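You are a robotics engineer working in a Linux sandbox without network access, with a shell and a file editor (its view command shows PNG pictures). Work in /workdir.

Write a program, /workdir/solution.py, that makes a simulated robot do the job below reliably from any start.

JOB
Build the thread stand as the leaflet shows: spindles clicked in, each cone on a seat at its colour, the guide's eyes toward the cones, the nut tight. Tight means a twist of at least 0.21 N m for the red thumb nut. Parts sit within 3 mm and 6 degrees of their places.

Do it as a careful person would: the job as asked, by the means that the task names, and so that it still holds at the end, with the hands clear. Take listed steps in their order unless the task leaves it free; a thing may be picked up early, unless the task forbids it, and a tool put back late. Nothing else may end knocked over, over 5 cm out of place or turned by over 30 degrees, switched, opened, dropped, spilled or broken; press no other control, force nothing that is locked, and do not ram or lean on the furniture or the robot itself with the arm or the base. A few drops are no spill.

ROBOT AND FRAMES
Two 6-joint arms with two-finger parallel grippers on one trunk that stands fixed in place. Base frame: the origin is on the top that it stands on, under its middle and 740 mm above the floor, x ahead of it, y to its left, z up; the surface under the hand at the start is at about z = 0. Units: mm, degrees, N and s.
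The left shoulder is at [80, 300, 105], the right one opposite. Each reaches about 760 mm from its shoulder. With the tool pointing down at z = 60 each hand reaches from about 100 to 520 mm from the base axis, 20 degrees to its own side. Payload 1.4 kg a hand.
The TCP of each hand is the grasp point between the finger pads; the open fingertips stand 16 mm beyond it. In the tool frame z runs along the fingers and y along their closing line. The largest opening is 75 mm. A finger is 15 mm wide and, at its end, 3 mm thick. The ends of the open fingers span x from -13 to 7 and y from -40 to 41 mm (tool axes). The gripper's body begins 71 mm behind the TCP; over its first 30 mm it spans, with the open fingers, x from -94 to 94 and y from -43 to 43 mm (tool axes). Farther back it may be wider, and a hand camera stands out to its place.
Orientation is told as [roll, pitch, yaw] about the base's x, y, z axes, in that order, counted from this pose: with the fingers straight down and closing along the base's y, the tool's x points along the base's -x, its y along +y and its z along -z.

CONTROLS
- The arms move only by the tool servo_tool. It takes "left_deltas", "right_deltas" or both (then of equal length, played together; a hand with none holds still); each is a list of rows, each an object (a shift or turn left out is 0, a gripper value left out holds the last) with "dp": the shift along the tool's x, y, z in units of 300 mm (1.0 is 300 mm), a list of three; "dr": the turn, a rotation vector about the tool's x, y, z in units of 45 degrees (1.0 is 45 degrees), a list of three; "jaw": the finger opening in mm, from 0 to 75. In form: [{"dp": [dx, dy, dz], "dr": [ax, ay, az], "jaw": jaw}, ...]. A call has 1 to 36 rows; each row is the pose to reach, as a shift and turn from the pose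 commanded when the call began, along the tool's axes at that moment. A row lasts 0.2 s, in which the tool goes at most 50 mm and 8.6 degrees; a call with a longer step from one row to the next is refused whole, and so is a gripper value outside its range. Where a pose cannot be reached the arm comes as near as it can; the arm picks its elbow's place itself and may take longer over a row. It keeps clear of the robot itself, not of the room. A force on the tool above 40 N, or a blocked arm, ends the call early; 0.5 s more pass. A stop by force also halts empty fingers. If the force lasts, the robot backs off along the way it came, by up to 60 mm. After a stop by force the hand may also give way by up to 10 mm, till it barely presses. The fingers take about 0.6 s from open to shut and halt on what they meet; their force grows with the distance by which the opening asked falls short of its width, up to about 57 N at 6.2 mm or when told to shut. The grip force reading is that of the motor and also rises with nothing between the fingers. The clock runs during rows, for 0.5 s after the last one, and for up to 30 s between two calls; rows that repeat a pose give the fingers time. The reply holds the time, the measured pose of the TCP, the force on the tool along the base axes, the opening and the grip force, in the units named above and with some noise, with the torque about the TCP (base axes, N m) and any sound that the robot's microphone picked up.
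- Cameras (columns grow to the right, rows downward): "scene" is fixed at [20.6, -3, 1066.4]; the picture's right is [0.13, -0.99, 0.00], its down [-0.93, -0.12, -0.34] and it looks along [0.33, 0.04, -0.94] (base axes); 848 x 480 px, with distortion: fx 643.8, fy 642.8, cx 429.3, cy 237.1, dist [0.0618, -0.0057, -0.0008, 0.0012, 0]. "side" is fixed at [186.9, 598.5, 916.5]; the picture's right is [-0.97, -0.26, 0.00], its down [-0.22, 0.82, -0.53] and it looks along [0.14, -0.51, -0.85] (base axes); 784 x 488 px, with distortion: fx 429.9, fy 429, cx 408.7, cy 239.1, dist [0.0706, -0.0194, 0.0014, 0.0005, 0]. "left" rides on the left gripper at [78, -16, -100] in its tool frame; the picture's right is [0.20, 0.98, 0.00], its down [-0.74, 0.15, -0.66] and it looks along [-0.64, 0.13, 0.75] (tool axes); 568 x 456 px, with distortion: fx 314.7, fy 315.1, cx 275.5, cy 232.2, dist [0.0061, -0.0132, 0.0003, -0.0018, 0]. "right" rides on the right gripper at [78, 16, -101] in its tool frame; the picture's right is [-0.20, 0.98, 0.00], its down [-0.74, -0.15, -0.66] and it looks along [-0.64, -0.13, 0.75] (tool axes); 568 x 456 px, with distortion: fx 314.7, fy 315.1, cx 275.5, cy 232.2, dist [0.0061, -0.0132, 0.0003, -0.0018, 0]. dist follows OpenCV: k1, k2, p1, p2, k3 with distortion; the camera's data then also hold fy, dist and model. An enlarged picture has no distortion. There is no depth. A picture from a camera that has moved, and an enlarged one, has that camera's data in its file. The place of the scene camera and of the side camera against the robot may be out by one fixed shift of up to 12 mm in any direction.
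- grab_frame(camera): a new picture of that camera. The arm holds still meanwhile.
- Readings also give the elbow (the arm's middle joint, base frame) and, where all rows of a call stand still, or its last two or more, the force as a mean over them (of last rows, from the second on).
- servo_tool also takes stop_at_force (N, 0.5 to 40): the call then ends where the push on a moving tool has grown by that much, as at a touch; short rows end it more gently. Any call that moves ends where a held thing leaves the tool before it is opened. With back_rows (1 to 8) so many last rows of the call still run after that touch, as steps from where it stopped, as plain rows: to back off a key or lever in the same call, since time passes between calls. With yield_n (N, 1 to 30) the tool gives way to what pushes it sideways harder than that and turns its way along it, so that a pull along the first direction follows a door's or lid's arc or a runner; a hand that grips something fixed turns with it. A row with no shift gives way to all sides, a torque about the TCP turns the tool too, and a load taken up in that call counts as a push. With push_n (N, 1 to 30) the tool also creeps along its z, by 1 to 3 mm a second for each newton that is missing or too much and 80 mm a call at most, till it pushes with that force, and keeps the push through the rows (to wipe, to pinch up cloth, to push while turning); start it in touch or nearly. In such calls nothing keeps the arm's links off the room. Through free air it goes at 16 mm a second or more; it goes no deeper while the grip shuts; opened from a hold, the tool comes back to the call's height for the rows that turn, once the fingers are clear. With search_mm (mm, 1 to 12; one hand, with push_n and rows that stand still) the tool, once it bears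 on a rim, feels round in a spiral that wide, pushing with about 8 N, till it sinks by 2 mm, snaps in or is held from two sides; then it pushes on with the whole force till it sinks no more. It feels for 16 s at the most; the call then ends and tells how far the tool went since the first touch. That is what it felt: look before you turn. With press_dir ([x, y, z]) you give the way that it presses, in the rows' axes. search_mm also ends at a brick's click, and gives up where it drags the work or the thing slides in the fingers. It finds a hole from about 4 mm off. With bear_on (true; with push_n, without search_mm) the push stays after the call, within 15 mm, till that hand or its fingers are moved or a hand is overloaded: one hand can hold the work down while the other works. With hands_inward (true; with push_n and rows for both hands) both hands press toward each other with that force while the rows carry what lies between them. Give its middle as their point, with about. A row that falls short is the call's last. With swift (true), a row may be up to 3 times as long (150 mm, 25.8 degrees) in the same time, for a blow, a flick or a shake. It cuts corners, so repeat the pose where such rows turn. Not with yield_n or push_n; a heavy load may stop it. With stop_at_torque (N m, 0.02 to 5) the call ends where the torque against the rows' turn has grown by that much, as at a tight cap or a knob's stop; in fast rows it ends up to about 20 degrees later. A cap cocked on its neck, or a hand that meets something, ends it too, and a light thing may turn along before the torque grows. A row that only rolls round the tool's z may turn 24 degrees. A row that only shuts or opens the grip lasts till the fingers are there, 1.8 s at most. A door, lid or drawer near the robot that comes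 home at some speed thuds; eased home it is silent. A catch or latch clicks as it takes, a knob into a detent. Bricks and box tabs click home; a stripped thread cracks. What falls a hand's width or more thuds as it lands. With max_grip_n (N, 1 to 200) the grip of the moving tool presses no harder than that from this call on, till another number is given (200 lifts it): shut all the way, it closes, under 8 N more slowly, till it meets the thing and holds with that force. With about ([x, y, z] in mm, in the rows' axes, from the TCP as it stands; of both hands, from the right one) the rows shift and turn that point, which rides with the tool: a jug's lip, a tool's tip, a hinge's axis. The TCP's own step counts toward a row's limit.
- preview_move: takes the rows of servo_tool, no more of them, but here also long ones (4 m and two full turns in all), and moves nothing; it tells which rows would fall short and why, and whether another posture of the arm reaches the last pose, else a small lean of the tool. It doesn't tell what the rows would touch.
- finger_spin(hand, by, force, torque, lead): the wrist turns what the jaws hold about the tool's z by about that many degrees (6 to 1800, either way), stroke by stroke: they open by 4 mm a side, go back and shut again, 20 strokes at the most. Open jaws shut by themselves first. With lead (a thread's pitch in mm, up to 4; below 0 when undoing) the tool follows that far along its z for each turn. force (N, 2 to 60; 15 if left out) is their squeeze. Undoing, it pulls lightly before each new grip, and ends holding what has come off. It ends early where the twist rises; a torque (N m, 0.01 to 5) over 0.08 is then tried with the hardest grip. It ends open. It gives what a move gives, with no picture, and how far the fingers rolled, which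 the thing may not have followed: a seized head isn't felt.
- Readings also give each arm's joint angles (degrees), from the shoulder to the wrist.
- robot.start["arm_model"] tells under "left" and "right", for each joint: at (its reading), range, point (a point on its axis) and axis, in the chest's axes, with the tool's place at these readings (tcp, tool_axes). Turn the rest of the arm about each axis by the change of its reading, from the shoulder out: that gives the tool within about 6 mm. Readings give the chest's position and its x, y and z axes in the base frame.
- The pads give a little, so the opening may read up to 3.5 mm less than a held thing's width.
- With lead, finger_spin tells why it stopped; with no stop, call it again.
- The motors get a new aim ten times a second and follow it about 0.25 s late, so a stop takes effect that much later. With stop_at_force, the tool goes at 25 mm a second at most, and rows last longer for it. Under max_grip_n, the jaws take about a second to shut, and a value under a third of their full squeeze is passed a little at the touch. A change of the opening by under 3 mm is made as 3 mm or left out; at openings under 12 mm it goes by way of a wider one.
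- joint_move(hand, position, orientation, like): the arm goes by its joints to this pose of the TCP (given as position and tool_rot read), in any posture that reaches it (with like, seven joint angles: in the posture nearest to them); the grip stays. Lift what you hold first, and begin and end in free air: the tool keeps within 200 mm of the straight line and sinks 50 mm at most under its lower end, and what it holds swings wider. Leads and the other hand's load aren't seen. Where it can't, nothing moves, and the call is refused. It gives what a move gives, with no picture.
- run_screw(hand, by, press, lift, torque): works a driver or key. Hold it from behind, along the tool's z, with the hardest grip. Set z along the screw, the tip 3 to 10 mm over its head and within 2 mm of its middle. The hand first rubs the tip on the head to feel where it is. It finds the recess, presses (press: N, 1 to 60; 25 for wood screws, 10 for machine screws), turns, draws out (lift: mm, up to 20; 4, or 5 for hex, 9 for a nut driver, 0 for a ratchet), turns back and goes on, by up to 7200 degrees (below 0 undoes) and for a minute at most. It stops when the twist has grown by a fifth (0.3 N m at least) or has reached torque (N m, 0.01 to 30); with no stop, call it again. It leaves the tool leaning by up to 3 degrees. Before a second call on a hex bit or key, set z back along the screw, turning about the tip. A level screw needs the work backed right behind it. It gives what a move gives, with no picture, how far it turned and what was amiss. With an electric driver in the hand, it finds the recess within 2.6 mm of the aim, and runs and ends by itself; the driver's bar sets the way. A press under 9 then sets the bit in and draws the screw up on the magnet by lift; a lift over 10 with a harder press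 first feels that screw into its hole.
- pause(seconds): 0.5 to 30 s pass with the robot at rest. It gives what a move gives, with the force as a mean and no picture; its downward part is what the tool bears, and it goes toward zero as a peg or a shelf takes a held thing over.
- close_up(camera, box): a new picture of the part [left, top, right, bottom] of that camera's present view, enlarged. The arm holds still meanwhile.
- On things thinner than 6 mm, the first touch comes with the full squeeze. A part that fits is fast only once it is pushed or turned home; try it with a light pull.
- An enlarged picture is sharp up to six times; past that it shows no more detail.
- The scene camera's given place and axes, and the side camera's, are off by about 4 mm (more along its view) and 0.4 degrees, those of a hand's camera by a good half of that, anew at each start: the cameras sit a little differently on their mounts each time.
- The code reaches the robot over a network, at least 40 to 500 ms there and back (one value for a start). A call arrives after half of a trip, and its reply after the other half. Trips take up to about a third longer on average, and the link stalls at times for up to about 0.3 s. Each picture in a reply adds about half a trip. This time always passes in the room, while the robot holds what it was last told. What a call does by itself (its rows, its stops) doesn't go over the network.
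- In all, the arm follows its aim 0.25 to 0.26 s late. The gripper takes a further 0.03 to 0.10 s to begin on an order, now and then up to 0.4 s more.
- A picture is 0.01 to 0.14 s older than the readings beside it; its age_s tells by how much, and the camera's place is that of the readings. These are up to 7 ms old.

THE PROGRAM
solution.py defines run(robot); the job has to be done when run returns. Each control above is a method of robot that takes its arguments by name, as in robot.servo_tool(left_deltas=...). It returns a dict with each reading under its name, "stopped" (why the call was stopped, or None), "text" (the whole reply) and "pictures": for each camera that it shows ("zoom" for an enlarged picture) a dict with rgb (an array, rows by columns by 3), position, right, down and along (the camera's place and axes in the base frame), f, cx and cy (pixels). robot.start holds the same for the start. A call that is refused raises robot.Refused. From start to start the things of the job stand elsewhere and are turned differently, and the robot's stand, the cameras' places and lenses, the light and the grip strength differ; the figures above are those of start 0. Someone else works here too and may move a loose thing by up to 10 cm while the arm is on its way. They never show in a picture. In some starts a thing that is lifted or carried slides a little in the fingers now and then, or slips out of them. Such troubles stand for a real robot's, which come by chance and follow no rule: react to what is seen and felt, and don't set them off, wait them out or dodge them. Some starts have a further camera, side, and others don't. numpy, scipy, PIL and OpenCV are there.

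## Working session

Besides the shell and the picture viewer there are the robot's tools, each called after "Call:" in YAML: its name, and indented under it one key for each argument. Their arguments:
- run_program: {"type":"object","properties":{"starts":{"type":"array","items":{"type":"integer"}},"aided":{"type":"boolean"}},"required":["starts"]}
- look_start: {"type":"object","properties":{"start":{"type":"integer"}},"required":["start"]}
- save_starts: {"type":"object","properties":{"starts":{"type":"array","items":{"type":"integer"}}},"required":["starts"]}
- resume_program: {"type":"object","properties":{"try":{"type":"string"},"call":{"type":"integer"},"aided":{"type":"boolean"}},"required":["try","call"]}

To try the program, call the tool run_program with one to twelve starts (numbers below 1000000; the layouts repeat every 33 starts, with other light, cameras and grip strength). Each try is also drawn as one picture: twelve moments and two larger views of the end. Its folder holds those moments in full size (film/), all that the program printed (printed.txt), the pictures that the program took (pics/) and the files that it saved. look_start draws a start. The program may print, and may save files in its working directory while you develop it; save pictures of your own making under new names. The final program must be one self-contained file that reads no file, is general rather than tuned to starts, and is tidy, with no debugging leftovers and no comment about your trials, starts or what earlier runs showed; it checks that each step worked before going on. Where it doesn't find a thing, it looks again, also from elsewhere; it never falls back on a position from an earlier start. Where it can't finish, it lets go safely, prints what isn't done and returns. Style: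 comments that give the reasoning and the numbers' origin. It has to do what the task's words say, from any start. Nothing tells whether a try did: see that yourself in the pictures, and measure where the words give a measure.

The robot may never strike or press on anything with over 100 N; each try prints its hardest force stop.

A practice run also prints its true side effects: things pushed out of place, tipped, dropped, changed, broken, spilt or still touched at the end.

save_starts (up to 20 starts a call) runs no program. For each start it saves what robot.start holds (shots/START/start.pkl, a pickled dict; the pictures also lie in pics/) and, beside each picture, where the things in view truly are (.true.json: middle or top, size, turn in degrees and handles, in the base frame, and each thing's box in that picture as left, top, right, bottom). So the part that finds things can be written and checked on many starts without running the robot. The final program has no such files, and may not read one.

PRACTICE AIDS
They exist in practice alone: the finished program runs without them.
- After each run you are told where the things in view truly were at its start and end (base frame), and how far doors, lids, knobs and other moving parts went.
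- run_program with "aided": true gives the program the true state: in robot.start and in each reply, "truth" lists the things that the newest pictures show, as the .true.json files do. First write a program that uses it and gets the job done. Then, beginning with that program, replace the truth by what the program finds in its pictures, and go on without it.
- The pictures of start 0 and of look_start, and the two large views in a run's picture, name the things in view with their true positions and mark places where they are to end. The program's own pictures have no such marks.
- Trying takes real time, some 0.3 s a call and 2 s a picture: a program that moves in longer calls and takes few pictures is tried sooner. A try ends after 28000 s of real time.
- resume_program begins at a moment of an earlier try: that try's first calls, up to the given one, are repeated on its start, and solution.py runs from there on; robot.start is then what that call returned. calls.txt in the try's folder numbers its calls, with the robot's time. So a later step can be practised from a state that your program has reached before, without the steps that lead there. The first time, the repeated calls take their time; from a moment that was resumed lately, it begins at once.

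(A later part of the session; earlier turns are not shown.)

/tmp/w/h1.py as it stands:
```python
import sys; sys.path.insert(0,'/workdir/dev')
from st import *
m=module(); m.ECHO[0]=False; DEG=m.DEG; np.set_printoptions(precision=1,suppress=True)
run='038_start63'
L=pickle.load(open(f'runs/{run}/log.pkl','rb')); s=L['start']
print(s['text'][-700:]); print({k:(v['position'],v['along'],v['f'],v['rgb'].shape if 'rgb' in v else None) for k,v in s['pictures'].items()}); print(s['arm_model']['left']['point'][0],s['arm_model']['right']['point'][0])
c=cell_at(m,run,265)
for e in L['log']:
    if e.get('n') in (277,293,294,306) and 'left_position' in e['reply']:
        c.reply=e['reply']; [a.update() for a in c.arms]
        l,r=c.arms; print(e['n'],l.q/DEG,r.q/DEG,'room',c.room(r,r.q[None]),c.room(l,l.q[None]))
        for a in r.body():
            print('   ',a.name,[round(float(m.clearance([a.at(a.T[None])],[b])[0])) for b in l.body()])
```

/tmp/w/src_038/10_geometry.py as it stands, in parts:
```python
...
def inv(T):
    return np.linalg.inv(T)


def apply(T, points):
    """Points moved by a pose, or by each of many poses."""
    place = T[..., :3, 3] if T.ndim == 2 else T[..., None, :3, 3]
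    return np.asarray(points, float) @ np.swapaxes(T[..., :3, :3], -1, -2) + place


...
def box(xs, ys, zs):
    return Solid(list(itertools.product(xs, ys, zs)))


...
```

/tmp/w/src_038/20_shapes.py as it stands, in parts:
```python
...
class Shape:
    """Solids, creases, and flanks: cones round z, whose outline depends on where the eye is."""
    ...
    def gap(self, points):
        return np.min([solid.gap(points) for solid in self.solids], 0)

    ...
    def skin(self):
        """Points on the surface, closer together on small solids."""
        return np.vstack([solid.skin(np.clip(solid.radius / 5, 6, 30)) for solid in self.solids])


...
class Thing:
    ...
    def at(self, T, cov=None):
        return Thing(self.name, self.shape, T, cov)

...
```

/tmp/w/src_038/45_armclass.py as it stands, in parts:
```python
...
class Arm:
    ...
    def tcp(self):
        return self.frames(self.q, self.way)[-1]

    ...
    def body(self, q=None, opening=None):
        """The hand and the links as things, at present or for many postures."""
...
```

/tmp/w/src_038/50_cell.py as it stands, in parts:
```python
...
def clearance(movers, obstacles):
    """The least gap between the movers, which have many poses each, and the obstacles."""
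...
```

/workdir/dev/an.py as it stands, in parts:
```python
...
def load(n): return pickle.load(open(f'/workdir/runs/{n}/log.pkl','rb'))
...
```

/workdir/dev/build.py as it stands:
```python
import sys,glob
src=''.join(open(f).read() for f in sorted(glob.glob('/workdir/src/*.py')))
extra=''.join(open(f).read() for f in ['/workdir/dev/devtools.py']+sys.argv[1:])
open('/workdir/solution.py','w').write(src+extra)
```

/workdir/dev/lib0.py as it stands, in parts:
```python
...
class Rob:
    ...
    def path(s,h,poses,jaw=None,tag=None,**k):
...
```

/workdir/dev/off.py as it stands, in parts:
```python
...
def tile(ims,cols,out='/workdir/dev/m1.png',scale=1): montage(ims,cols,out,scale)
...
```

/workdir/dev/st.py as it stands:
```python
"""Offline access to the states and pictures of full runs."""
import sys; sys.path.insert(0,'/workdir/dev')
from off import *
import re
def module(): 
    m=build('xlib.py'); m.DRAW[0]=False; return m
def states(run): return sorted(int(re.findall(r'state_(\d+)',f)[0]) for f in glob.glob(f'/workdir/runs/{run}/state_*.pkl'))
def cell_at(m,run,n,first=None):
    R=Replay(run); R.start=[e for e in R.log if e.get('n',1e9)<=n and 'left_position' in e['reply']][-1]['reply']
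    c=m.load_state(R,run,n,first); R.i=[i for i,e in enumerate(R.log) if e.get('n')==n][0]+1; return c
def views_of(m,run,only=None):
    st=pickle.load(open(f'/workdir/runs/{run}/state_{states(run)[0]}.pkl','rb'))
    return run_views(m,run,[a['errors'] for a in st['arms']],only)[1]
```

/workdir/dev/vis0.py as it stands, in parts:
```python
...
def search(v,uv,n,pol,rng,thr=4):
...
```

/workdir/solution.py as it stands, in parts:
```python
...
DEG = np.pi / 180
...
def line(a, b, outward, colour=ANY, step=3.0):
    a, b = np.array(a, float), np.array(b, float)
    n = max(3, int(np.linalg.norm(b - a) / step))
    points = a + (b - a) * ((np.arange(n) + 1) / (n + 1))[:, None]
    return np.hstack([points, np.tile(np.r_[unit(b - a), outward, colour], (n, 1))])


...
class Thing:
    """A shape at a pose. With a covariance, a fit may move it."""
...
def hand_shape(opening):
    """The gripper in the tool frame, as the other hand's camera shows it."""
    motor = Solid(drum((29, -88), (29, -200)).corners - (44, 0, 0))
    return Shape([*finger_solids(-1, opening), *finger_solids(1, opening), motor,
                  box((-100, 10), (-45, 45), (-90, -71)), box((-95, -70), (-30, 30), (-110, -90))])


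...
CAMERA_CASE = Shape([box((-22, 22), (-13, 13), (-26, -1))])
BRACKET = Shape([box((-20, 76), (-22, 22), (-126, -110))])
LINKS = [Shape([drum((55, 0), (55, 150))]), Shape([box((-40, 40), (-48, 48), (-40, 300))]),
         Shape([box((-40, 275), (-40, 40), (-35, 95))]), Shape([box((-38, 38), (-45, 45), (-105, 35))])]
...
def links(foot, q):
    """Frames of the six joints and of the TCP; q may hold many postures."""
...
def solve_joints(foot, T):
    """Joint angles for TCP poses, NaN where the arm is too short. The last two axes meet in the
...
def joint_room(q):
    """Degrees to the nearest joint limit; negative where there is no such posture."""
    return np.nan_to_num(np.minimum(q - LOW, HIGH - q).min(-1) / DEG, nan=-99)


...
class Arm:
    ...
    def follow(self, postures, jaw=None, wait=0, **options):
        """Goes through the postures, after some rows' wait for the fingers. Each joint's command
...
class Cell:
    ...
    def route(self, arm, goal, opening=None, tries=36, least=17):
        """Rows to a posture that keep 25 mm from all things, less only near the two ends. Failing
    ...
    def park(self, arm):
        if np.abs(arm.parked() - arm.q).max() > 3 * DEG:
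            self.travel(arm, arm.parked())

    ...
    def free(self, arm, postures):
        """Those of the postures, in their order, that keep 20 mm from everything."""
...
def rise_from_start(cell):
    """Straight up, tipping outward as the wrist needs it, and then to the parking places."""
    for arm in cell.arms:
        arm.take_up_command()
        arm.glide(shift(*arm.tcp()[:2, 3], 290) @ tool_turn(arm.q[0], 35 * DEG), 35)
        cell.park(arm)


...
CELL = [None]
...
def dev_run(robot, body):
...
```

```bash
cd /workdir; cat >> /tmp/w/h1.py <<'EOF'
print('errors',l.errors[:17],r.errors[:17])
m.FAR=120.
print('true'); 
for a in r.body()[:5]: print('   ',a.name,[round(float(m.clearance([a.at(a.T[None])],[b])[0])) for b in l.body()[:5]])
Tl=l.tcp(); Tr=r.tcp()
for a in c.arms: a.errors=a.errors*0
print('read',(l.tcp()-Tl)[:3,3],(r.tcp()-Tr)[:3,3])
for a in r.body()[:5]: print('   ',a.name,[round(float(m.clearance([a.at(a.T[None])],[b])[0])) for b in l.body()[:5]])
w=r.body()[3]; h=l.body()[0]; P=m.apply(h.T,h.shape.skin); g=w.shape.gap(m.apply(m.inv(w.T),P)); k=g.argmin(); print('hand pt',h.shape.skin[k],'in wrist frame',m.apply(m.inv(w.T),P[k]),'tool frame',m.apply(m.inv(r.tcp()),P[k]))
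EOF
python3 /tmp/w/h1.py | tail -16; grep -n "def hand_shape" -B2 -A16 src/20_shapes.py; sed -n 1,76p src/40_arm.py
```

```text
    link [45, 45, 45, 45, 45, 45, 45, 45]
    foot [45, 45, 45, 45, 45, 45, 45, 45]
errors [-0.1  0.4 -0.5  2.9  0.8 -0.4 13.5  2.9 -3.9  0.  -0.9 -0.7 -2.9 -1.3 -0.2  0.   0.1] [ 0.3  0.6 -1.1  3.9  1.4  0.8 16.3  1.7 -6.1 -0.  -1.   0.1  1.4 -4.   0.   0.3  0.3]
true
    hand [57, 120, 120, 117, 120]
    camera [120, 120, 120, 120, 120]
    bracket [115, 120, 120, 120, 120]
    link [40, 120, 120, 108, 114]
    link [42, 120, 120, 120, 120]
read [ 1.1 -5.5  5. ] [-12.2  13.6   8.1]
    hand [52, 120, 115, 105, 118]
    camera [120, 120, 120, 120, 120]
    bracket [104, 120, 120, 120, 120]
    link [39, 120, 120, 104, 109]
    link [47, 120, 120, 120, 120]
hand pt [-100.  -68.  -50.] in wrist frame [ 86.5  30.2 -82.9] tool frame [-132.4   23.3 -155.8]
200-
201-@functools.lru_cache(None)
202:def hand_shape(opening):
203-    """The gripper in the tool frame, as the other hand's camera shows it."""
204-    motor = Solid(drum((29, -88), (29, -200)).corners - (44, 0, 0))
205-    return Shape([*finger_solids(-1, opening), *finger_solids(1, opening), motor,
206-                  box((-100, 10), (-45, 45), (-90, -71)), box((-95, -70), (-30, 30), (-110, -90))])
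207-
208-
209-# The camera's case and its bracket, in the camera's frame, then the arm's links in their frames.
210-CAMERA_CASE = Shape([box((-22, 22), (-13, 13), (-26, -1))])
211-BRACKET = Shape([box((-20, 76), (-22, 22), (-126, -110))])
212-LINKS = [Shape([drum((55, 0), (55, 150))]), Shape([box((-40, 40), (-48, 48), (-40, 300))]),
213-         Shape([box((-40, 275), (-40, 40), (-35, 95))]), Shape([box((-38, 38), (-45, 45), (-105, 35))])]
214-# The robot keeps a hand out of these boxes round an arm's foot, its column and its upper link, as
215-# preview_move tells.
216-KEEP_OUT = [Shape([box((-36, 36), (-104, 104), (0, 70))]), Shape([box((-55, 55), (-34, 34), (0, 142))]),
217-            Shape([box((-41, 41), (-27, 27), (-35, 290))])]


# ----------------------------------------------------------------------------------------------
# The arms. Joint angles are kept as six radians, signed alike for both arms. The link lengths
# and joint ranges are those of robot.start["arm_model"], turned back to the zero pose.
# ----------------------------------------------------------------------------------------------
TOOL_DOWN = np.diag([-1.0, 1.0, -1.0, 1.0])
LOW = np.array([-148, -88, 17, -88, -88, -118]) * DEG  # the elbow is straight at 14, and must not pass that
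HIGH = np.array([148, 118, 175, 88, 88, 118]) * DEG
UPPER_ARM, FOREARM, WRIST, REACH = 264.0, (245.0, 0.0, 60.0), 74.0, (44.0, 0.0, 166.3)
LINK_MASS = (1.5, 1.0, 0.5, 1.1)  # kg, rough: they only scale the sag that is calibrated
STIFFNESS = np.array([80, 80, 80, 25, 10, 10])  # N m a radian, from the force readings in a push
FRICTION = np.array([0.24, 0.5, 0.48, 0.45, 0.42, 0.33]) * DEG  # how far a joint rests behind its aim

# What may differ from the readings, as (usual value, deviation), in mm and degrees: joint zeros,
# the foot's place and tilt, the camera's mount, sag per N m of gravity, and play in the joints.
ERRORS = np.array([(0, 0.6), (0.3, 0.6), (-0.65, 0.7), (0, 3), (0, 1.4), (0, 2.5)]
                  + [(2, 15), (0, 15), (-2, 15), (0, 0.35), (-1, 0.45)] + [(0, 2.3)] * 3 + [(0, 0.22)] * 3
                  + [(0, 1e-3), (0.05, 0.04), (0.13, 0.07), (0.14, 0.08), (0.5, 0.2), (0, 1e-3)]
                  + [(-0.15, 0.03), (-0.02, 0.02), (0, 0.02), (-0.02, 0.02), (-0.06, 0.03), (-0.02, 0.02)])
HOME = (370, 0, 110)  # from the foot; the readings are zeroed to tell the TCP's place truly there


def links(foot, q):
    """Frames of the six joints and of the TCP; q may hold many postures."""
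    q = np.moveaxis(np.asarray(q), -1, 0)
    frames = [foot @ turn(2, q[0])]
    for offset, axis, angle in (((20, 0, 105), 1, q[1]), ((0, 0, UPPER_ARM), 1, q[2] - np.pi / 2),
                                (FOREARM, 1, q[3] - np.pi / 2), ((0, 0, -WRIST), 0, -q[4]),
                                ((0, 0, 0), 2, -q[5])):
        frames.append(frames[-1] @ shift(offset) @ turn(axis, angle))
    return frames + [frames[-1] @ TOOL_DOWN @ shift(REACH)]


def jacobian(frames, point):
    """Rows: turn and shift (mm) of a point on the hand for one radian of each joint."""
    axes = np.stack([frames[j][..., :3, k] * sign for j, (k, sign) in
                     enumerate(((2, 1), (1, 1), (1, 1), (1, 1), (0, -1), (2, -1)))], -2)
    levers = np.stack([point - frame[..., :3, 3] for frame in frames[:6]], -2)
    return np.swapaxes(np.concatenate([axes, np.cross(axes, levers)], -1), -1, -2)


def gravity(frames):
    """The joints' torque (N m) from the arm's weight."""
    places = [frame[..., :3, 3] for frame in frames]
    centres = [(places[j] + places[j + 1]) / 2 for j in (1, 2, 3)] + [0.7 * places[5] + 0.3 * places[6]]
    return sum(-9.81e-3 * mass * jacobian(frames, centre)[..., 5, :] * (np.arange(6) <= last)
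               for mass, centre, last in zip(LINK_MASS, centres, (1, 2, 3, 5)))


def solve_joints(foot, T):
    """Joint angles for TCP poses, NaN where the arm is too short. The last two axes meet in the
    plane of the first four links, so the solution is closed."""
    W = inv(foot) @ T @ shift(np.negative(REACH)) @ TOOL_DOWN
    heading = np.arctan2(W[..., 1, 3], W[..., 0, 3])
    W = turn(2, -heading) @ W
    pitch = np.arctan2(W[..., 0, 2], W[..., 2, 2])
    out = W[..., 0, 3] - 20 + WRIST * np.sin(pitch)
    up = W[..., 2, 3] - 105 + WRIST * np.cos(pitch)
    forearm = np.linalg.norm(FOREARM)
    cosine = (out ** 2 + up ** 2 - UPPER_ARM ** 2 - forearm ** 2) / (2 * UPPER_ARM * forearm)
    bend = np.arccos(np.where(np.abs(cosine) <= 1, cosine, np.nan))
    shoulder = np.arctan2(out, up) - np.arctan2(forearm * np.sin(bend), UPPER_ARM + forearm * np.cos(bend))
    elbow = bend + np.arctan2(FOREARM[2], FOREARM[0])
    return np.stack([heading, shoulder, elbow, pitch + np.pi - shoulder - elbow,
                     np.arcsin(np.clip(W[..., 1, 2], -1, 1)), -np.arctan2(W[..., 1, 0], W[..., 1, 1])], -1)


def joint_room(q):
    """Degrees to the nearest joint limit; negative where there is no such posture."""
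    return np.nan_to_num(np.minimum(q - LOW, HIGH - q).min(-1) / DEG, nan=-99)


def tool_turn(heading, tilt):
    """The tool pointing down, tipped by tilt toward a heading, with its closing line level."""
    return turn(2, heading) @ turn(1, np.negative(tilt)) @ TOOL_DOWN
```

```bash
cd /workdir; grep -ln preview_move dev/*.py; f=$(grep -ln preview_move dev/x*.py | tail -1); cat $f; cat dev/x11.py; grep -h "other arm" runs/*/notes.txt | cut -c1-40 | wc -l;  grep -l "other arm" runs/*/notes.txt
```

```text
dev/x12.py
dev/x13.py
import re
def body(robot):
    cell = CELL[0] = Cell(robot); DRAW[0] = False
    rise_from_start(cell); out = []; rng = np.random.default_rng(3); t0 = time.time()
    def ask(arm, qs, jaw):
        qs = np.vstack([np.linspace(arm.aim, qs[0], 7)[1:], qs])
        rows = [{"dp": (T[:3, 3] / 300).tolist(), "dr": (Rotation.from_matrix(T[:3, :3]).as_rotvec() / (45 * DEG)).tolist(), "jaw": jaw}
                for T in inv(links(arm.foot, arm.aim)[-1]) @ links(arm.foot, qs)[-1]]
        try: text = robot.r.preview_move(**{arm.name + "_deltas": rows})['text']
        except robot.Refused as e: return -1
        k = re.search(r"row (\d+): the arm would meet", text)
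        return int(k.group(1)) - 7 if k else (len(qs) - 6 if 'every' in text else -1)
    while len(out) < 800 and time.time() - t0 < 500:
        arm = cell.arms[1] if len(out) % 4 else cell.arms[0]
        az = arm.side * rng.uniform(-110, 75) * DEG; z = rng.choice([14, 14, 14, 30, 68, 68, 100, 130]); tilt = rng.uniform(-45, 60); head = rng.uniform(-180, 180)
        rs = np.r_[270, 250, 230, 215, 205, np.arange(196, 60, -5.5)]
        tools = np.array([arm.foot @ turn(2, az) @ shift(r, 0, z) @ tool_turn(head * DEG, tilt * DEG) for r in rs])
        qs = solve_joints(arm.foot, tools); ok = joint_room(qs) > 1
        if not ok[:16].all(): continue
        qs = qs[:np.argmin(ok) if not ok.all() else len(ok)]; jaw = float(rng.choice([10, 42, 42, 57, 75]))
        k = ask(arm, qs, jaw)
        if k > 0: out.append((arm.name, qs, k, jaw, rs, (z, tilt, head, az / DEG)))
    pickle.dump(out, open('prev.pkl', 'wb')); print(len(out))
def run(robot): dev_run(robot, body)
_run, _Cell, _ready = run, Cell, get_ready
def get_ready(cell):
    CELL[0] = cell; DRAW[0] = False
    cell.colours = ready(cell); DRAW[0] = type(cell.robot.r).__name__ != "Fake"; save_state(cell, 'ready'); return cell.colours
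ready = _ready
def body(robot):
    try: _run(robot)
    finally: print('fitted', sum(bool(t.site) for t in CELL[0].things))
def run(robot): dev_run(robot, body)
20
runs/033_start80/notes.txt
runs/034_start54/notes.txt
runs/038_start63/notes.txt
```

```bash
cd /workdir; cat > dev/x18.py <<'EOF'
import re
def body(robot):
    global FAR
    cell = CELL[0] = Cell(robot); DRAW[0] = False
    rise_from_start(cell); out = []; rng = np.random.default_rng(3); t0 = time.time()
    for arm in cell.arms: cell.park(arm)
    def parts(arm, q, jaw):
        fr = links(arm.foot, q)
        return [Thing("hand", hand_shape(jaw), fr[-1]), Thing("camera", CAMERA_CASE, fr[-1] @ arm.mount), Thing("bracket", BRACKET, fr[-1]), *(Thing("link", LINKS[j], fr[j]) for j in (3, 2, 1))]
    def sample(arm, low, high, n=400):
        T = np.tile(np.eye(4), (n, 1, 1)); T[:, :3, :3] = Rotation.from_quat(rng.normal(size=(n, 4))).as_matrix(); T[:, :3, 3] = rng.uniform(low, high, (n, 3))
        q = solve_joints(arm.foot, T); return q[joint_room(q) > 8]
    for turn_ in range(14):
        still, arm = cell.arms[turn_ % 2], cell.arms[1 - turn_ % 2]
        cell.park(arm); sj = int(rng.choice([74, 74, 10, 40]))
        for q in cell.free(still, sample(still, (200, -100, 250), (400, 100, 350), 2000)):
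            rows = cell.route(still, q, sj, tries=3)
            if rows is not None: still.follow(rows, sj); break
        fixed = parts(still, still.q, sj); got = 0; t1 = time.time()
        for goal in sample(arm, (150, -200, 60), (480, 250, 400), 4000):
            if got >= 45 or time.time() - t1 > 60: break
            jaw = int(rng.choice([10, 40, 74])); line = np.linspace(arm.aim, goal, 40)
            FAR = 100.; gaps = clearance(parts(arm, line, jaw)[:5], fixed); FAR = 45.
            if gaps.min() > 5 or gaps[0] < 95: continue
            a, b = np.argmax(gaps < 95) - 1, np.argmax(gaps <= 5); b = min(b + 1, 39)
            qs = np.vstack([np.linspace(arm.aim, line[a], 7)[1:], np.linspace(line[a], line[b], 31)[1:]])
            rows = [{"dp": (T[:3, 3] / 300).tolist(), "dr": (Rotation.from_matrix(T[:3, :3]).as_rotvec() / (45 * DEG)).tolist(), "jaw": jaw}
                    for T in inv(links(arm.foot, arm.aim)[-1]) @ links(arm.foot, qs)[-1]]
            try: text = robot.r.preview_move(**{arm.name + "_deltas": rows})['text']
            except robot.Refused as e: continue
            out.append((arm.name, qs, jaw, still.q, sj, text)); got += 1
    pickle.dump((out, {a.name: (a.foot, a.mount) for a in cell.arms}), open('prev.pkl', 'wb')); print(len(out))
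def run(robot): dev_run(robot, body)
EOF
python3 dev/build.py dev/xlib.py dev/x18.py; python3 -c "import ast;ast.parse(open('solution.py').read())"
```

```text
(no output)
```

Call:
run_program:
  starts: [0]
  aided: true

```text
start 0: the program ran to its end; ended at 367 s after 679 calls; force stops 0; side effects: none; picture: runs/039_start0/film.png
truly, at the start (base frame, mm): thread stand base middle [357.0, 2.0, 20.0], turned -89.0 degrees; grey cone seat middle [178.0, -227.0, 17.0], turned 94.0 degrees; teal thread cone middle [331.0, 472.0, 50.0], turned -114.0 degrees; grey cone seat middle [260.0, -235.0, 17.0], turned -137.0 degrees; pink thread cone middle [358.0, 299.0, 50.0], turned -67.0 degrees; grey cone seat middle [232.0, -405.0, 17.0], turned 169.0 degrees; yellow thread cone middle [191.0, 31.0, 50.0], turned 11.0 degrees; grey cone seat middle [435.0, -250.0, 17.0], turned 90.0 degrees; purple thread cone middle [332.0, 385.0, 50.0], turned 79.0 degrees; grey cone seat middle [328.0, -360.0, 17.0], turned 111.0 degrees; black thread cone middle [240.0, 336.0, 50.0], turned -149.0 degrees; square mast middle [485.0, -415.0, 104.0], turned -90.0 degrees; thread guide bar middle [487.0, 250.0, 20.0], turned -90.0 degrees; steel spindle middle [485.0, -205.0, 57.0], turned 90.0 degrees; steel spindle middle [485.0, -247.0, 57.0], turned 90.0 degrees; steel spindle middle [485.0, -289.0, 57.0], turned 90.0 degrees
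truly, at the end (base frame, mm): thread stand base middle [357.0, 2.0, 20.0], turned -89.0 degrees; grey cone seat middle [178.0, -227.0, 17.0], turned 94.0 degrees; teal thread cone middle [331.0, 472.0, 50.0], turned -114.0 degrees; grey cone seat middle [260.0, -235.0, 17.0], turned -137.0 degrees; pink thread cone middle [358.0, 299.0, 50.0], turned -67.0 degrees; grey cone seat middle [232.0, -405.0, 17.0], turned 169.0 degrees; yellow thread cone middle [191.0, 31.0, 50.0], turned 11.0 degrees; grey cone seat middle [435.0, -250.0, 17.0], turned 90.0 degrees; purple thread cone middle [332.0, 385.0, 50.0], turned 79.0 degrees; grey cone seat middle [328.0, -360.0, 17.0], turned 111.0 degrees; black thread cone middle [240.0, 336.0, 50.0], turned -149.0 degrees; square mast middle [485.0, -415.0, 104.0], turned -90.0 degrees; thread guide bar middle [487.0, 250.0, 20.0], turned -90.0 degrees; steel spindle middle [485.0, -205.0, 57.0], turned 90.0 degrees; steel spindle middle [485.0, -247.0, 57.0], turned 90.0 degrees; steel spindle middle [485.0, -289.0, 57.0], turned 90.0 degrees
630
calls 49 clock 352 real 288 cpu 32
```

```bash
cd /workdir; cat > /tmp/w/p1.py <<'EOF'
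import sys; sys.path.insert(0,'/workdir/dev')
from st import *
import collections
m=module(); DEG=m.DEG; np.set_printoptions(precision=0,suppress=True); m.FAR=150.
out,arms=pickle.load(open('runs/039_start0/prev.pkl','rb'))
N=['hand','cam','brk','wrist','fore','upper']
def parts(name,q,jaw):
    foot,mount=arms[name]; fr=m.links(foot,q)
    return [m.Thing("hand",m.hand_shape(jaw),fr[-1]),m.Thing("camera",m.CAMERA_CASE,fr[-1]@mount),m.Thing("bracket",m.BRACKET,fr[-1]),*(m.Thing("link",m.LINKS[j],fr[j]) for j in (3,2,1))]
print(out[0][5][:500]); why=collections.Counter(); R=[]
for name,qs,jaw,sq,sj,text in out:
    k=re.search(r"row (\d+): ([a-z' ]+)",text); why[k[2] if k else 'none']+=1
    if not k or 'other arm' not in k[2] or int(k[1])<8: continue
    q=qs[int(k[1])-1]; A=parts(name,q,jaw); B=parts('left' if name=='right' else 'right',sq,sj)
    G=np.array([[min(m.clearance([a.at(a.T[None])],[b])[0],m.clearance([b.at(b.T[None])],[a])[0]) for b in B] for a in A])
    i,j=np.unravel_index(G.argmin(),G.shape); R.append((G.min(),'-'.join(sorted((N[i],N[j]))),A,B,G,jaw,sj))
print(why)
by=collections.defaultdict(list)
for r in R: by[r[1]].append(r[0])
for k,v in by.items(): print(k,len(v),np.percentile(v,[0,25,50,75,90,100]))
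pickle.dump([(r[0],r[1],[a.T for a in r[2]],[b.T for b in r[3]],r[4],r[5],r[6]) for r in R],open('/tmp/w/p1.pkl','wb'))
EOF
python3 /tmp/w/p1.py
```

```text
every row is in reach
Counter({'none': 368, 'the arm would meet the other arm': 259, 'joint ': 3})
hand-wrist 195 [-23. -14.  -7.  -2.   4.  22.]
fore-hand 23 [-27. -13.  -9.   7.  15.  30.]
hand-hand 30 [-13.  -5.   4.  12.  14.  52.]
cam-hand 5 [-12.  -7.  -4.   3.   6.   7.]
cam-wrist 3 [-15. -15. -14.  -5.   0.   4.]
cam-cam 1 [7. 7. 7. 7. 7. 7.]
cam-fore 1 [-12. -12. -12. -12. -12. -12.]
wrist-wrist 1 [20. 20. 20. 20. 20. 20.]
```

```bash
cd /workdir; cat > /tmp/w/p2.py <<'EOF'
import sys; sys.path.insert(0,'/workdir/dev')
from st import *
m=module(); np.set_printoptions(precision=0,suppress=True); m.FAR=150.
R=pickle.load(open('/tmp/w/p1.pkl','rb')); N=['hand','cam','brk','wrist','fore','upper']
def shapes(j): return [m.hand_shape(j),m.CAMERA_CASE,m.BRACKET,m.LINKS[3],m.LINKS[2],m.LINKS[1]]
for g,k,A,B,G,jaw,sj in sorted(R,key=lambda r:-r[0])[:14]:
    i,j=np.unravel_index(G.argmin(),G.shape); a,b=shapes(jaw)[i],shapes(sj)[j]
    P=m.apply(A[i],a.skin); Q=m.apply(B[j],b.skin); D=np.linalg.norm(P[:,None]-Q[None],axis=2); u,v=np.unravel_index(D.argmin(),D.shape)
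    o=np.argsort(G.ravel())[1:3]
    print(f'{g:.0f}',N[i],jaw,a.skin[u],m.apply(m.inv(A[i]),Q[v]),'|',N[j],sj,b.skin[v],m.apply(m.inv(B[j]),P[u]),[(N[x//6],N[x%6],round(G.ravel()[x])) for x in o])
EOF
python3 /tmp/w/p2.py; grep -n "def finger_solids" -A12 src/20_shapes.py; grep -h "other arm" runs/034_start54/notes.txt | cut -c1-200 | head -3; python3 - <<'EOF'
import pickle
L=pickle.load(open('/workdir/runs/038_start63/log.pkl','rb')); print(L['start']['text'][:1500])
for e in L['log']:
    if e.get('n')==294: print(e['reply']['text'][:400], e['reply']['left_gripper_width']); break
EOF
```

```text
52 hand 10 [-100.  -35.  -50.] [-155.  -51.  -10.] | hand 74 [ -7. -37.  15.] [ -6. -28.  84.] [('wrist', 'hand', 88), ('fore', 'hand', 90)]
30 fore 10 [152.  40.  72.] [150.  74.  71.] | hand 10 [-100.    5.  -50.] [-130.    6.  -36.] [('wrist', 'hand', 37), ('cam', 'hand', 40)]
26 fore 10 [152.  40.  95.] [155.  67.  94.] | hand 10 [-100.   -9.  -50.] [-126.   -8.  -42.] [('wrist', 'hand', 39), ('fore', 'wrist', 47)]
22 wrist 74 [  38.   45. -105.] [  35.   70. -124.] | hand 74 [  8.  37. -12.] [24. 12. -3.] [('brk', 'hand', 26), ('hand', 'hand', 33)]
22 hand 74 [-100.   67.  -50.] [-116.   67.  -31.] | hand 10 [ 7. -9. 10.] [ 11. -29.  24.] [('hand', 'cam', 58), ('hand', 'brk', 73)]
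20 wrist 40 [  38.   45. -105.] [  25.   65. -122.] | wrist 10 [ 38.  31. -98.] [ 67.  26. -94.] [('wrist', 'hand', 23), ('hand', 'wrist', 30)]
18 wrist 10 [ 13.  45. -97.] [ 10.  70. -98.] | hand 74 [ 6. 37. 15.] [10. 19. 32.] [('hand', 'hand', 30), ('fore', 'hand', 43)]
18 wrist 10 [  32.   -3. -105.] [  52.   -8. -123.] | hand 10 [-12.   9.  10.] [-18.  30.  26.] [('hand', 'hand', 25), ('brk', 'hand', 39)]
15 wrist 10 [  38.  -45. -105.] [  58.  -51. -112.] | hand 74 [-54.  70. -65.] [-51.  91. -58.] [('hand', 'hand', 44), ('brk', 'hand', 57)]
15 fore 40 [165.  40. -12.] [171.  55. -20.] | hand 10 [-100.   -5.  -50.] [-117.   -1.  -51.] [('wrist', 'hand', 17), ('fore', 'wrist', 37)]
15 wrist 40 [ 38. -26.  -2.] [ 53. -41.  -6.] | hand 74 [ 10.  72. -72.] [ 12.  94. -69.] [('fore', 'hand', 19), ('wrist', 'cam', 30)]
15 hand 40 [-100.   45.  -90.] [-104.   65.  -99.] | hand 74 [ 7. 39. -1.] [30. 38. -1.] [('wrist', 'hand', 20), ('hand', 'cam', 36)]
14 fore 40 [193.  40.  44.] [192.  56.  39.] | hand 10 [-100.   35.  -50.] [-114.   40.  -44.] [('hand', 'hand', 16), ('wrist', 'hand', 16)]
14 hand 10 [-100.   -5.  -90.] [-114.   -7.  -94.] | hand 10 [-7.  7. 15.] [-11.  11.  29.] [('wrist', 'hand', 28), ('fore', 'hand', 45)]
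193:def finger_solids(side, opening):
194-    """Three slices of a finger; each row is z, its outer edges along x, and its thickness."""
195-    rows = [(15, -7, 6.5, 3), (-12, -32, 8, 9), (-38, -64, 9, 21), (-50, -100, 10, 30), (-72, -100, 10, 35)]
196-    cuts = [[(x, side * (opening / 2 + y), z) for x in xs for y in (0, thickness)]
197-            for z, *xs, thickness in rows]
198-    return [Solid(cuts[0] + cuts[1]), Solid(cuts[1] + cuts[2]), Solid(cuts[2] + cuts[3] + cuts[4])]
199-
200-
201-@functools.lru_cache(None)
202-def hand_shape(opening):
203-    """The gripper in the tool frame, as the other hand's camera shows it."""
204-    motor = Solid(drum((29, -88), (29, -200)).corners - (44, 0, 0))
205-    return Shape([*finger_solids(-1, opening), *finger_solids(1, opening), motor,
[256]    | right hand out of reach, approached as far as the arm can: row 3 (row 3: the arm would meet the other arm; short by 4.0 mm and 0.0 degrees)
clock: 0.0
left_position: [398.6, 295.2, 120.2]
left_tool_rot: [-0.4, 0.1, 0.0]
left_contact_force: [-0.7, 1.0, -0.3]
left_wrist_torque: [-0.01, 0.01, 0.03]
left_gripper_width: 75.1
left_gripper_force: 0.0
left_joint angles: [0.5, 24.9, 0.0, 75.3, 79.9, 89.6, 0.6]
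left_elbow: [191.0, 299.2, 344.9]
right_position: [389.0, -220.4, 124.3]
right_tool_rot: [0.4, 0.7, 0.0]
right_contact_force: [0.7, 0.2, -1.4]
right_wrist_torque: [0.03, -0.02, 0.01]
right_gripper_width: 75.1
right_gripper_force: 0.0
right_joint angles: [11.8, 25.2, 0.0, 74.0, 81.4, 89.5, 11.8]
right_elbow: [190.1, -273.0, 343.9]
chest position: [0.0, -0.1, 104.9]
chest axes: [[1.0, 0.0, 0.0], [0.0, 1.0, 0.0], [0.0, 0.0, 1.0]]
head pan, tilt: [3.2, 51.3]
clock: 724.1
left_position: [260.8, 203.2, 214.9]
left_tool_rot: [11.1, -22.7, -95.6]
left_contact_force: [0.7, -0.4, 1.2]
left_wrist_torque: [0.0, -0.03, 0.03]
left_gripper_width: 75.1
left_gripper_force: 0.0
left_joint angles: [22.6, -19.7, 0.0, 100.3, 81.4, 72.2, -67.9]
left_elbow: [-4.1, 326.8, 354.1]
right_position: [172.3, 41.5, 102.8]
right_tool_rot: [1.9, -14.3, 75.2]
right_contact_force:  75.1
```

```bash
cd /workdir; cat > /tmp/w/p3.py <<'EOF'
import sys; sys.path.insert(0,'/workdir/dev')
from st import *
import collections
m=module(); np.set_printoptions(precision=0,suppress=True); m.FAR=150.
R=pickle.load(open('/tmp/w/p1.pkl','rb')); N=['hand','cam','brk','wrist','fore','upper']
import functools
@functools.lru_cache(None)
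def hb(j,zt):
    return m.Shape(list(m.hand_shape(j).solids)+[m.box((-100,10),sorted((s*j/2,s*(j/2+35))),(-72,zt)) for s in (-1,1)])
for zt in (-50,-30,-10,15):
    by=collections.defaultdict(list)
    for g,k,A,B,G,jaw,sj in R:
        S=lambda j:[hb(j,zt),m.CAMERA_CASE,m.BRACKET,m.LINKS[3],m.LINKS[2]]
        a=[m.Thing('',s,T) for s,T in zip(S(jaw),A)]; b=[m.Thing('',s,T) for s,T in zip(S(sj),B)]
        by[k].append(min(m.clearance([x.at(x.T[None]) for x in a],b)[0],m.clearance([x.at(x.T[None]) for x in b],a)[0]))
    print(zt,*[f"{k} {np.percentile(v,[0,25,50,75,90,100])}" for k,v in by.items() if len(v)>10])
EOF
python3 /tmp/w/p3.py; awk -F'[][]' '$2>=250 && $2<=260' runs/034_start54/notes.txt | grep -E '^\[' | cut -c1-160
```

```text
-50 hand-wrist [-26. -14.  -7.  -2.   4.  22.] fore-hand [-27. -14. -10.   7.  15.  30.] hand-hand [-14.  -6.   3.  12.  14.  52.]
-30 hand-wrist [-34. -17.  -9.  -3.   2.  22.] fore-hand [-34. -22. -13.   2.   7.  23.] hand-hand [-23.  -7.   3.  10.  14.  52.]
-10 hand-wrist [-36. -23. -14.  -5.   1.  22.] fore-hand [-39. -25. -16.  -6.   2.  13.] hand-hand [-25. -13.  -5.   6.  14.  49.]
15 hand-wrist [-40. -34. -23. -13.  -7.  19.] fore-hand [-40. -38. -30. -14.  -5.   4.] hand-hand [-31. -17. -13.  -6.   2.  37.]
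[250] work <spindle [156.2  24.3  29.8] lean 0.7 yaw -7.0 sup 0.87/155> <base [218.1 -20.4  -2.5] lean 0.2 yaw -51.9 sup 0.88/542> rot[-0.4   0.17  0.  ] mm[ 0.
[253] lined up rot[-0.26  0.11  0.08] mm[-0.47 -0.16 -2.4 ]
[255] work <spindle [155.8  22.5  17.3] lean 0.1 yaw -6.8 sup 0.88/143> <base [217.2 -20.5  -2.2] lean 0.2 yaw -51.9 sup 0.87/87> rot[ 0.44 -0.27  0.02] mm[-0.1
[255] lined up rot[ 0.14 -0.25  0.07] mm[ 0.31 -0.14 -2.53]
[256]    | right hand out of reach, approached as far as the arm can: row 3 (row 3: the arm would meet the other arm; short by 4.0 mm and 0.0 degrees)
[257] TROUBLE the right arm stopped: out of reach ^^^^^^^^^^^^^^^^^^^^^^^^^^^^^^^^^
[258] lifted 8.70 [-0.1  0.1 -2.6]
[258] PLAN spindle 1.19 [('right', 10, 10)]
```

```bash
cd /workdir; show(){ awk -F'[][]' -v a=$2 -v b=$3 '$2>=a && $2<=b' runs/038_start$1/notes.txt | grep -E '^\[' | grep -vE "likely| hyp |head pan" | cut -c1-${4:-250}; }; grep -E "TROUBLE|REFOUND|PLAN (bar|nut|mast|relay|stage|turn)|STATE (bar|nut|mast)|strokes" runs/038_start61/notes.txt | cut -c1-170; echo; grep -E "^\[[0-9]+\] (measure|work)" runs/038_start61/notes.txt | sed -E 's/^(\[[0-9]+\]).*<base (\[[^]]*\]).*/\1\2/' | grep -v "<" | tr -s ' ' | tr '\n' ' ' | cut -c1-1500; echo;  grep -E "TROUBLE|REFOUND|PLAN (bar|nut|mast|relay|stage|turn)|STATE (bar|nut|mast)|strokes" runs/038_start60/notes.txt | cut -c1-170;  grep -E "TROUBLE|REFOUND" runs/038_start65/notes.txt | cut -c1-170
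```

```text
[581] PLAN mast 2.60 [('right', 14, 40)]
[632] STATE mast clock 1345
[632] PLAN bar 5.24 [('right', 20, 25)]
[678] STATE bar clock 1428
[678] PLAN nut 3.19 [('right', 30, 32)]
[713] STATE nut clock 1503
[713] strokes right 172.50 262.50 [ 14.23 -12.17  94.65  76.76 -23.3  -48.95]
[779] PLAN turn bar 5.07 [np.float64(1.3), np.float64(1.7), np.float64(2.0)]
[812] TROUBLE the nut is not on the stud ell, part, *of_shape(cell, BAR))
    strokes.square_up()
[840] REFOUND <nut [ 305.7 -208.1  184. ] lean 0.0 yaw 163.5 sup 0.76/330> [-0.27 -0.29  0.98] ov_093.jpg
[840] strokes right 175.00 265.00 [  2.28 -19.56 104.61  70.24 -41.61 -59.03]

[113][ 314. -167.1 0.5] [125][ 313.7 -166.5 0.3] [137][ 313.3 -166.3 0.1] [152][ 313.6 -166.3 0.4] [157][ 313.8 -167. 0.2] [175][ 313.8 -166.7 0.3] [192][ 313.7 -167.8 0.3] [202][ 314.1 -166.5 -0.2] [213][ 313. -166.2 0.2] [229][ 313.6 -166.4 0.5] [241][ 314.1 -166.1 -0.1] [257][ 314.3 -166.6 1. ] [264][ 313.6 -166. 0. ] [279][ 313.3 -165.6 0.6] [295][ 314. -166.1 0.2] [305][ 314.6 -166.1 -0.1] [324][ 313.8 -165.8 0.3] [337][ 313.9 -166.8 1. ] [352][ 313.8 -167. 1. ] [362][ 313.8 -166.4 0.5] [378][ 314.2 -166.5 0.8] [391][ 313.4 -166.3 0.3] [402][ 314.4 -166.4 0.4] [413][ 314.1 -165.7 0.5] [424][ 314.2 -166.1 0.2] [437][ 313.9 -165.4 0.6] [448][ 314.3 -165.2 0.6] [463][ 313.5 -166.6 0.8] [475][ 313.2 -166.1 0.6] [490][ 313.5 -166.6 0.2] [502][ 313.5 -166.8 0.5] [515][ 313.2 -166.9 0.1] [526][ 313.6 -166.3 0.1] [538][ 314.9 -164.8 1.2] [552][ 313.2 -165.9 0.7] [567][ 312.9 -165.9 0.6] [581][ 312.6 -166.3 0.8] [603][ 313.7 -165.6 -0.1] [613][ 313.9 -167. -0.3] [630][ 312.9 -165.6 0.2] 

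[95] PLAN stage nut inf 2.04 [210. -60.]
[554] PLAN mast 1.05 [('right', 14, 30)]
[593] STATE mast clock 1135
[593] PLAN relay bar inf inf [] None
[593] TROUBLE no grip takes the bar to its place Traceback (most recent call last):
[593] PLAN relay bar inf inf [] None
[593] TROUBLE no grip takes the bar to its place Traceback (most recent call last):
[593] PLAN relay bar 18.10 17.66 ['left'] [330. 480.]
[593] PLAN bar 18.10 [('left', 20, 35), ('right', 20, 170), ('left', 20, 41)]
[668] STATE bar clock 1299
[668] PLAN nut 1.84 [('right', 30, 32)]
[699] STATE nut clock 1362
[699] strokes right 87.50 177.50 [ 38.28  26.77  53.86  71.42 -28.61 -43.38]
[765] PLAN turn bar 4.03 [np.float64(1.9), np.float64(2.1), np.float64(2.1)]
[289] TROUBLE the seat was missed by the fingers  File "solution.py", line 2521, in persist
[314] REFOUND <seat [ 414.9 -380.8    0.2] lean 0.0 yaw 0.8 sup 0.80/1081> [18.76  9.71 -0.41] ov_026.jpg
```

```bash
cd /workdir; show(){ awk -F'[][]' -v a=$2 -v b=$3 '$2>=a && $2<=b' runs/038_start$1/notes.txt | grep -E '^\[' | grep -vE "likely| hyp |head pan" | cut -c1-${4:-250}; }; show 61 633 713 230 | grep -v inspect;  show 61 770 812 200 | grep -v inspect
```

```text
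[641] at grip rot[-0.19  0.45 -0.09] mm[-0.79 -0.11 -0.11]
[642] shut 19.20 53.9 rot[-0.1   0.4  -0.14] mm[-0.26  0.29  0.04]
[643]    | the right upper arm leant on something, up to 19 N
[643] lifted 19.20 [-14.9  -5.2  -3. ]
[644]    | the right upper arm leant on something, up to 12 N
[649] work <bar [ 299.9 -205.6  212.1] lean 1.0 yaw 163.5 sup 0.85/318> <mast [ 304.2 -206.     6. ] lean 0.5 yaw 164.1 sup 0.91/107> rot[ 0.81 -0.36  0.01] mm[-0.47  0.6  -0.35] rot[0.51 0.08 0.55] mm[ 2.28 -1.51  0.21] ov_075.jp
[653] lined up rot[0.42 0.44 0.28] mm[-0.23  0.36 -0.82]
[655] work <bar [ 304.9 -207.4  202. ] lean 1.1 yaw 164.3 sup 0.84/182> <mast [ 304.4 -205.8    6.4] lean 0.5 yaw 164.2 sup 0.87/69> rot[-0.01  0.1  -0.04] mm[ 0.66 -0.27 -0.23] rot[0.4  0.31 0.61] mm[ 2.45 -1.3   0.61] ov_076.jpg
[657] lined up rot[0.71 0.23 0.21] mm[ 0.04  0.25 -1.67]
[658] enter [-0.17  0.65 -5.55] [2.  0.3 2.1]
[661] work <bar [ 305.3 -207.4  190.8] lean 0.5 yaw 164.3 sup 0.87/229> <mast [ 304.7 -205.8    6.6] lean 0.5 yaw 164.2 sup 0.94/79> rot[-0.07 -0.05  0.01] mm[ 0.43 -0.17 -0.22] rot[0.51 0.15 0.66] mm[ 2.75 -1.34  0.82] ov_077.jpg
[662] lined up rot[-0.15  0.31 -0.18] mm[-0.23  0.17 -0.14]
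[664] work <bar [ 304.6 -207.   187.6] lean 0.6 yaw 164.0 sup 0.91/194> <mast [ 304.9 -205.9    5.9] lean 0.8 yaw 164.1 sup 0.97/73> rot[0.   0.03 0.  ] mm[-0.3   0.1   0.09] rot[0.75 0.26 0.55] mm[ 2.91 -1.47  0.08] ov_078.jpg
[669] lined up rot[-0.49 -0.21 -0.17] mm[-0.24 -0.01 -0.3 ]
[670] enter [-0.4  -0.24 -6.72] [1.7 0.5 1.8]
[671] lower [1.08 0.44 0.47] [0.9 1.4 3.8]
[672] down rot[ 0.16 -0.03  0.24] mm[ 0.53  0.51 -0.36] [-0.4 -0.3  2.4]
[676] measure <bar [ 304.7 -207.6  171.1] lean 0.1 yaw 164.3 sup 0.90/168> <mast [ 303.6 -207.2    6.4] lean 0.2 yaw 163.5 sup 0.89/49> rot[ 0.07 -0.31  0.85] mm[ 0.41 -0.34 -0.27] ov_079.jpg
[678] STATE bar clock 1428
[678] PLAN nut 3.19 [('right', 30, 32)]
[687] at grip rot[0.06 0.08 0.34] mm[-0.45 -0.7   0.63]
[688] shut 29.00 36.6 rot[0.06 0.02 0.3 ] mm[-0.18 -0.96  0.89]
[689] lifted 29.00 [-6.2  1.1 -1.7]
[695] work <nut [ 300.1 -204.4  206.8] lean 0.2 yaw -76.4 sup 0.81/100> <mast [ 304.6 -207.9    5.8] lean 0.2 yaw 163.9 sup 0.83/88> rot[-0.22 -0.07  0.09] mm[-1.01  0.05  1.21] rot[-0.01  0.17  0.29] mm[ 2.61 -3.41 -0.  ] ov_082.
[701] lined up rot[ 0.26 -0.21  0.29] mm[-0.42 -0.09  1.05]
[703] work <nut [ 304.7 -207.9  203.8] lean 0.2 yaw -75.8 sup 0.85/104> <mast [ 303.7 -206.2    6.1] lean 0.8 yaw 163.2 sup 0.79/69> rot[-0.08  0.03  0.03] mm[ 0.01 -0.   -0.03] rot[ 0.62  0.51 -0.41] mm[ 1.77 -1.75  0.29] ov_083.
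[704] lined up rot[-0.54 -0.65  0.98] mm[-0.13 -0.16  0.91]
[705] enter [-1.13  0.53 -8.6 ] [0.8 1.4 1.9]
[713] STATE nut clock 1503
[713] strokes right 172.50 262.50 [ 14.23 -12.17  94.65  76.76 -23.3  -48.95]
[770] swing 262.60 44 -0.07 [-0.03 -0.05 -0.06] [-1.6  1.5 -2.7] 44.10 rot[-0.32  0.21 -0.  ] mm[-0.57 -1.19  0.02]
[771]    | stopped in row 5 (right hand): the torque grew by the amount asked; the commanded pose is now the measured one
[773] swing 217.37 44 0.06 [-0.03  0.05  0.05] [ 1.7 -0.1  2.3] 44.10 rot[ 0.03 -0.08 -0.  ] mm[ 0.03 -1.44  0.23]
[774] nut <nut [ 305.9 -207.7  183.5] lean 0.4 yaw 156.2 sup 0.96/78> <bar [ 305.8 -207.6  170.7] lean 0.3 yaw 156.2 sup 0.79/106> [-0.11  0.01  0.86] ov_087.jpg
[775] swing 172.59 44 0.06 [ 0.03 -0.01  0.05] [-1.2 -2.2 -3.1] 44.10 rot[ 0.17  0.2  -0.  ] mm[ 0.82 -1.2  -1.61]
[776] swing 262.05 0 -0.12 [-0.03 -0.01 -0.11] [-2.   0.7 -2.7] 29.00 rot[-0.19  0.05  0.  ] mm[ 0.37  0.6  -0.99]
[777] swing 217.27 44 0.05 [0.01 0.05 0.04] [ 2.2 -1.2  2.2] 44.10 rot[-0.05 -0.01  0.  ] mm[ 0.08 -0.56 -0.56]
[778] nut <nut [ 305.5 -208.   183.7] lean 0.4 yaw 162.5 sup 0.94/76> <bar [ 305.5 -207.8  170.7] lean 0.2 yaw 162.5 sup 0.76/93> [-0.05  0.08  0.99] ov_088.jpg
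[779] PLAN turn bar 5.07 [np.float64(1.3), np.float64(1.7), np.float64(2.0)]
[784] at grip rot[-0.19 -0.01 -0.02] mm[-0.41 -0.37  0.27]
[785] shut 19.20 53.9 rot[-0.19  0.08 -0.02] mm[-0.3  -0.27 -0.21]
[792] nut <nut [ 306.  -207.8  183. ] lean 0.6 yaw 166.4 sup 0.94/74> <bar [ 306.4 -208.1  169.5] lean 1.9 yaw 166.4 sup 0.50/65> [ 0.06 -0.04  1.51] ov_091.jpg
[793] swing 262.44 44 -0.08 [-0.07 -0.04 -0.07] [-2.   1.  -2.9] 44.10 rot[-0.13  0.13 -0.  ] mm[-0.44  0.19 -0.88]
[795] swing 254.53 0 0.07 [0.01 0.01 0.07] [ 0.9  0.4 -0.3] 29.00 rot[ 0.23  0.4  -0.  ] mm[-0.52 -0.6  -0.76]
[796] swing 246.86 0 0.10 [0.02 0.02 0.09] [ 2.2 -1.2  1.2] 29.00 rot[ 0.19  0.44 -0.  ] mm[-0.51 -0.07 -0.95]
[797] swing 238.88 0 0.07 [0.09 0.01 0.06] [ 3.2 -0.1  0.3] 29.00 rot[-0.03  0.33 -0.  ] mm[-0.63  0.47 -0.62]
[798] swing 230.52 0 0.13 [0.09 0.07 0.11] [ 3.9 -1.2  1.5] 29.00 rot[ 0.13 -0.12  0.  ] mm[-1.96 -0.38 -0.63]
[799] swing 222.58 0 0.14 [ 0.07 -0.01  0.14] [ 0.5  0.  -1.2] 29.00 rot[ 0.1   0.26 -0.  ] mm[-0.48 -0.69 -0.95]
[800] swing 214.97 0 0.07 [ 0.04 -0.07  0.07] [-0.9 -1.2 -2.6] 29.00 rot[ 0.08  0.29 -0.  ] mm[-0.32 -0.51 -0.83]
[801] swing 206.81 0 0.08 [ 0.06 -0.04  0.07] [-1.3 -1.3 -0.2] 29.00 rot[-0.09  0.19  0.  ] mm[-0.13  0.64 -1.24]
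[802] swing 198.96 0 0.12 [ 0.04 -0.08  0.12] [-2.5 -1.3 -0.7] 29.00 rot[ 0.15  0.2  -0.  ] mm[ 0.03 -0.26 -1.31]
[803] swing 190.84 0 0.15 [ 0.13 -0.21  0.14] [-0.8 -2.4 -1.3] 29.00 rot[-0.1   0.33  0.  ] mm[ 0.32  0.34 -0.73]
[804] swing 183.52 0 0.22 [ 0.16 -0.2   0.21] [-0.3 -2.5 -0.5] 29.00 rot[-0.22  0.37  0.  ] mm[ 0.67  0.88 -0.94]
[805] swing 175.77 0 0.30 [ 0.15 -0.16  0.29] [-1.5 -3.   0.6] 29.00 rot[-0.09  0.27  0.  ] mm[ 0.01  0.66 -1.06]
[806] swing 262.47 44 -0.06 [-0.01 -0.01 -0.05] [-2.5  0.9 -3.2] 44.10 rot[-0.41  0.29 -0.  ] mm[-1.35 -0.75 -1.59]
[808] swing 256.01 0 0.38 [0.01 0.21 0.36] [ 3.  -2.3  2.7] 29.00 rot[-0.09  0.53 -0.  ] mm[-1.42 -0.62 -1.33]
[809] swing 248.47 0 0.48 [0.16 0.26 0.46] [ 3.1 -1.9  3.9] 29.00 rot[-0.34  0.27 -0.  ] mm[-1.83  0.52 -1.16]
[812] nut <nut [ 304.  -206.3  183.5] lean 1.2 yaw 159.0 sup 0.27/21> <bar [ 304.4 -206.4  169.5] lean 1.7 yaw 159.0 sup 0.68/126> [-0.04  0.05  1.99] ov_092.jpg
[812] TROUBLE the nut is not on the stud ell, part, *of_shape(cell, BAR))
```

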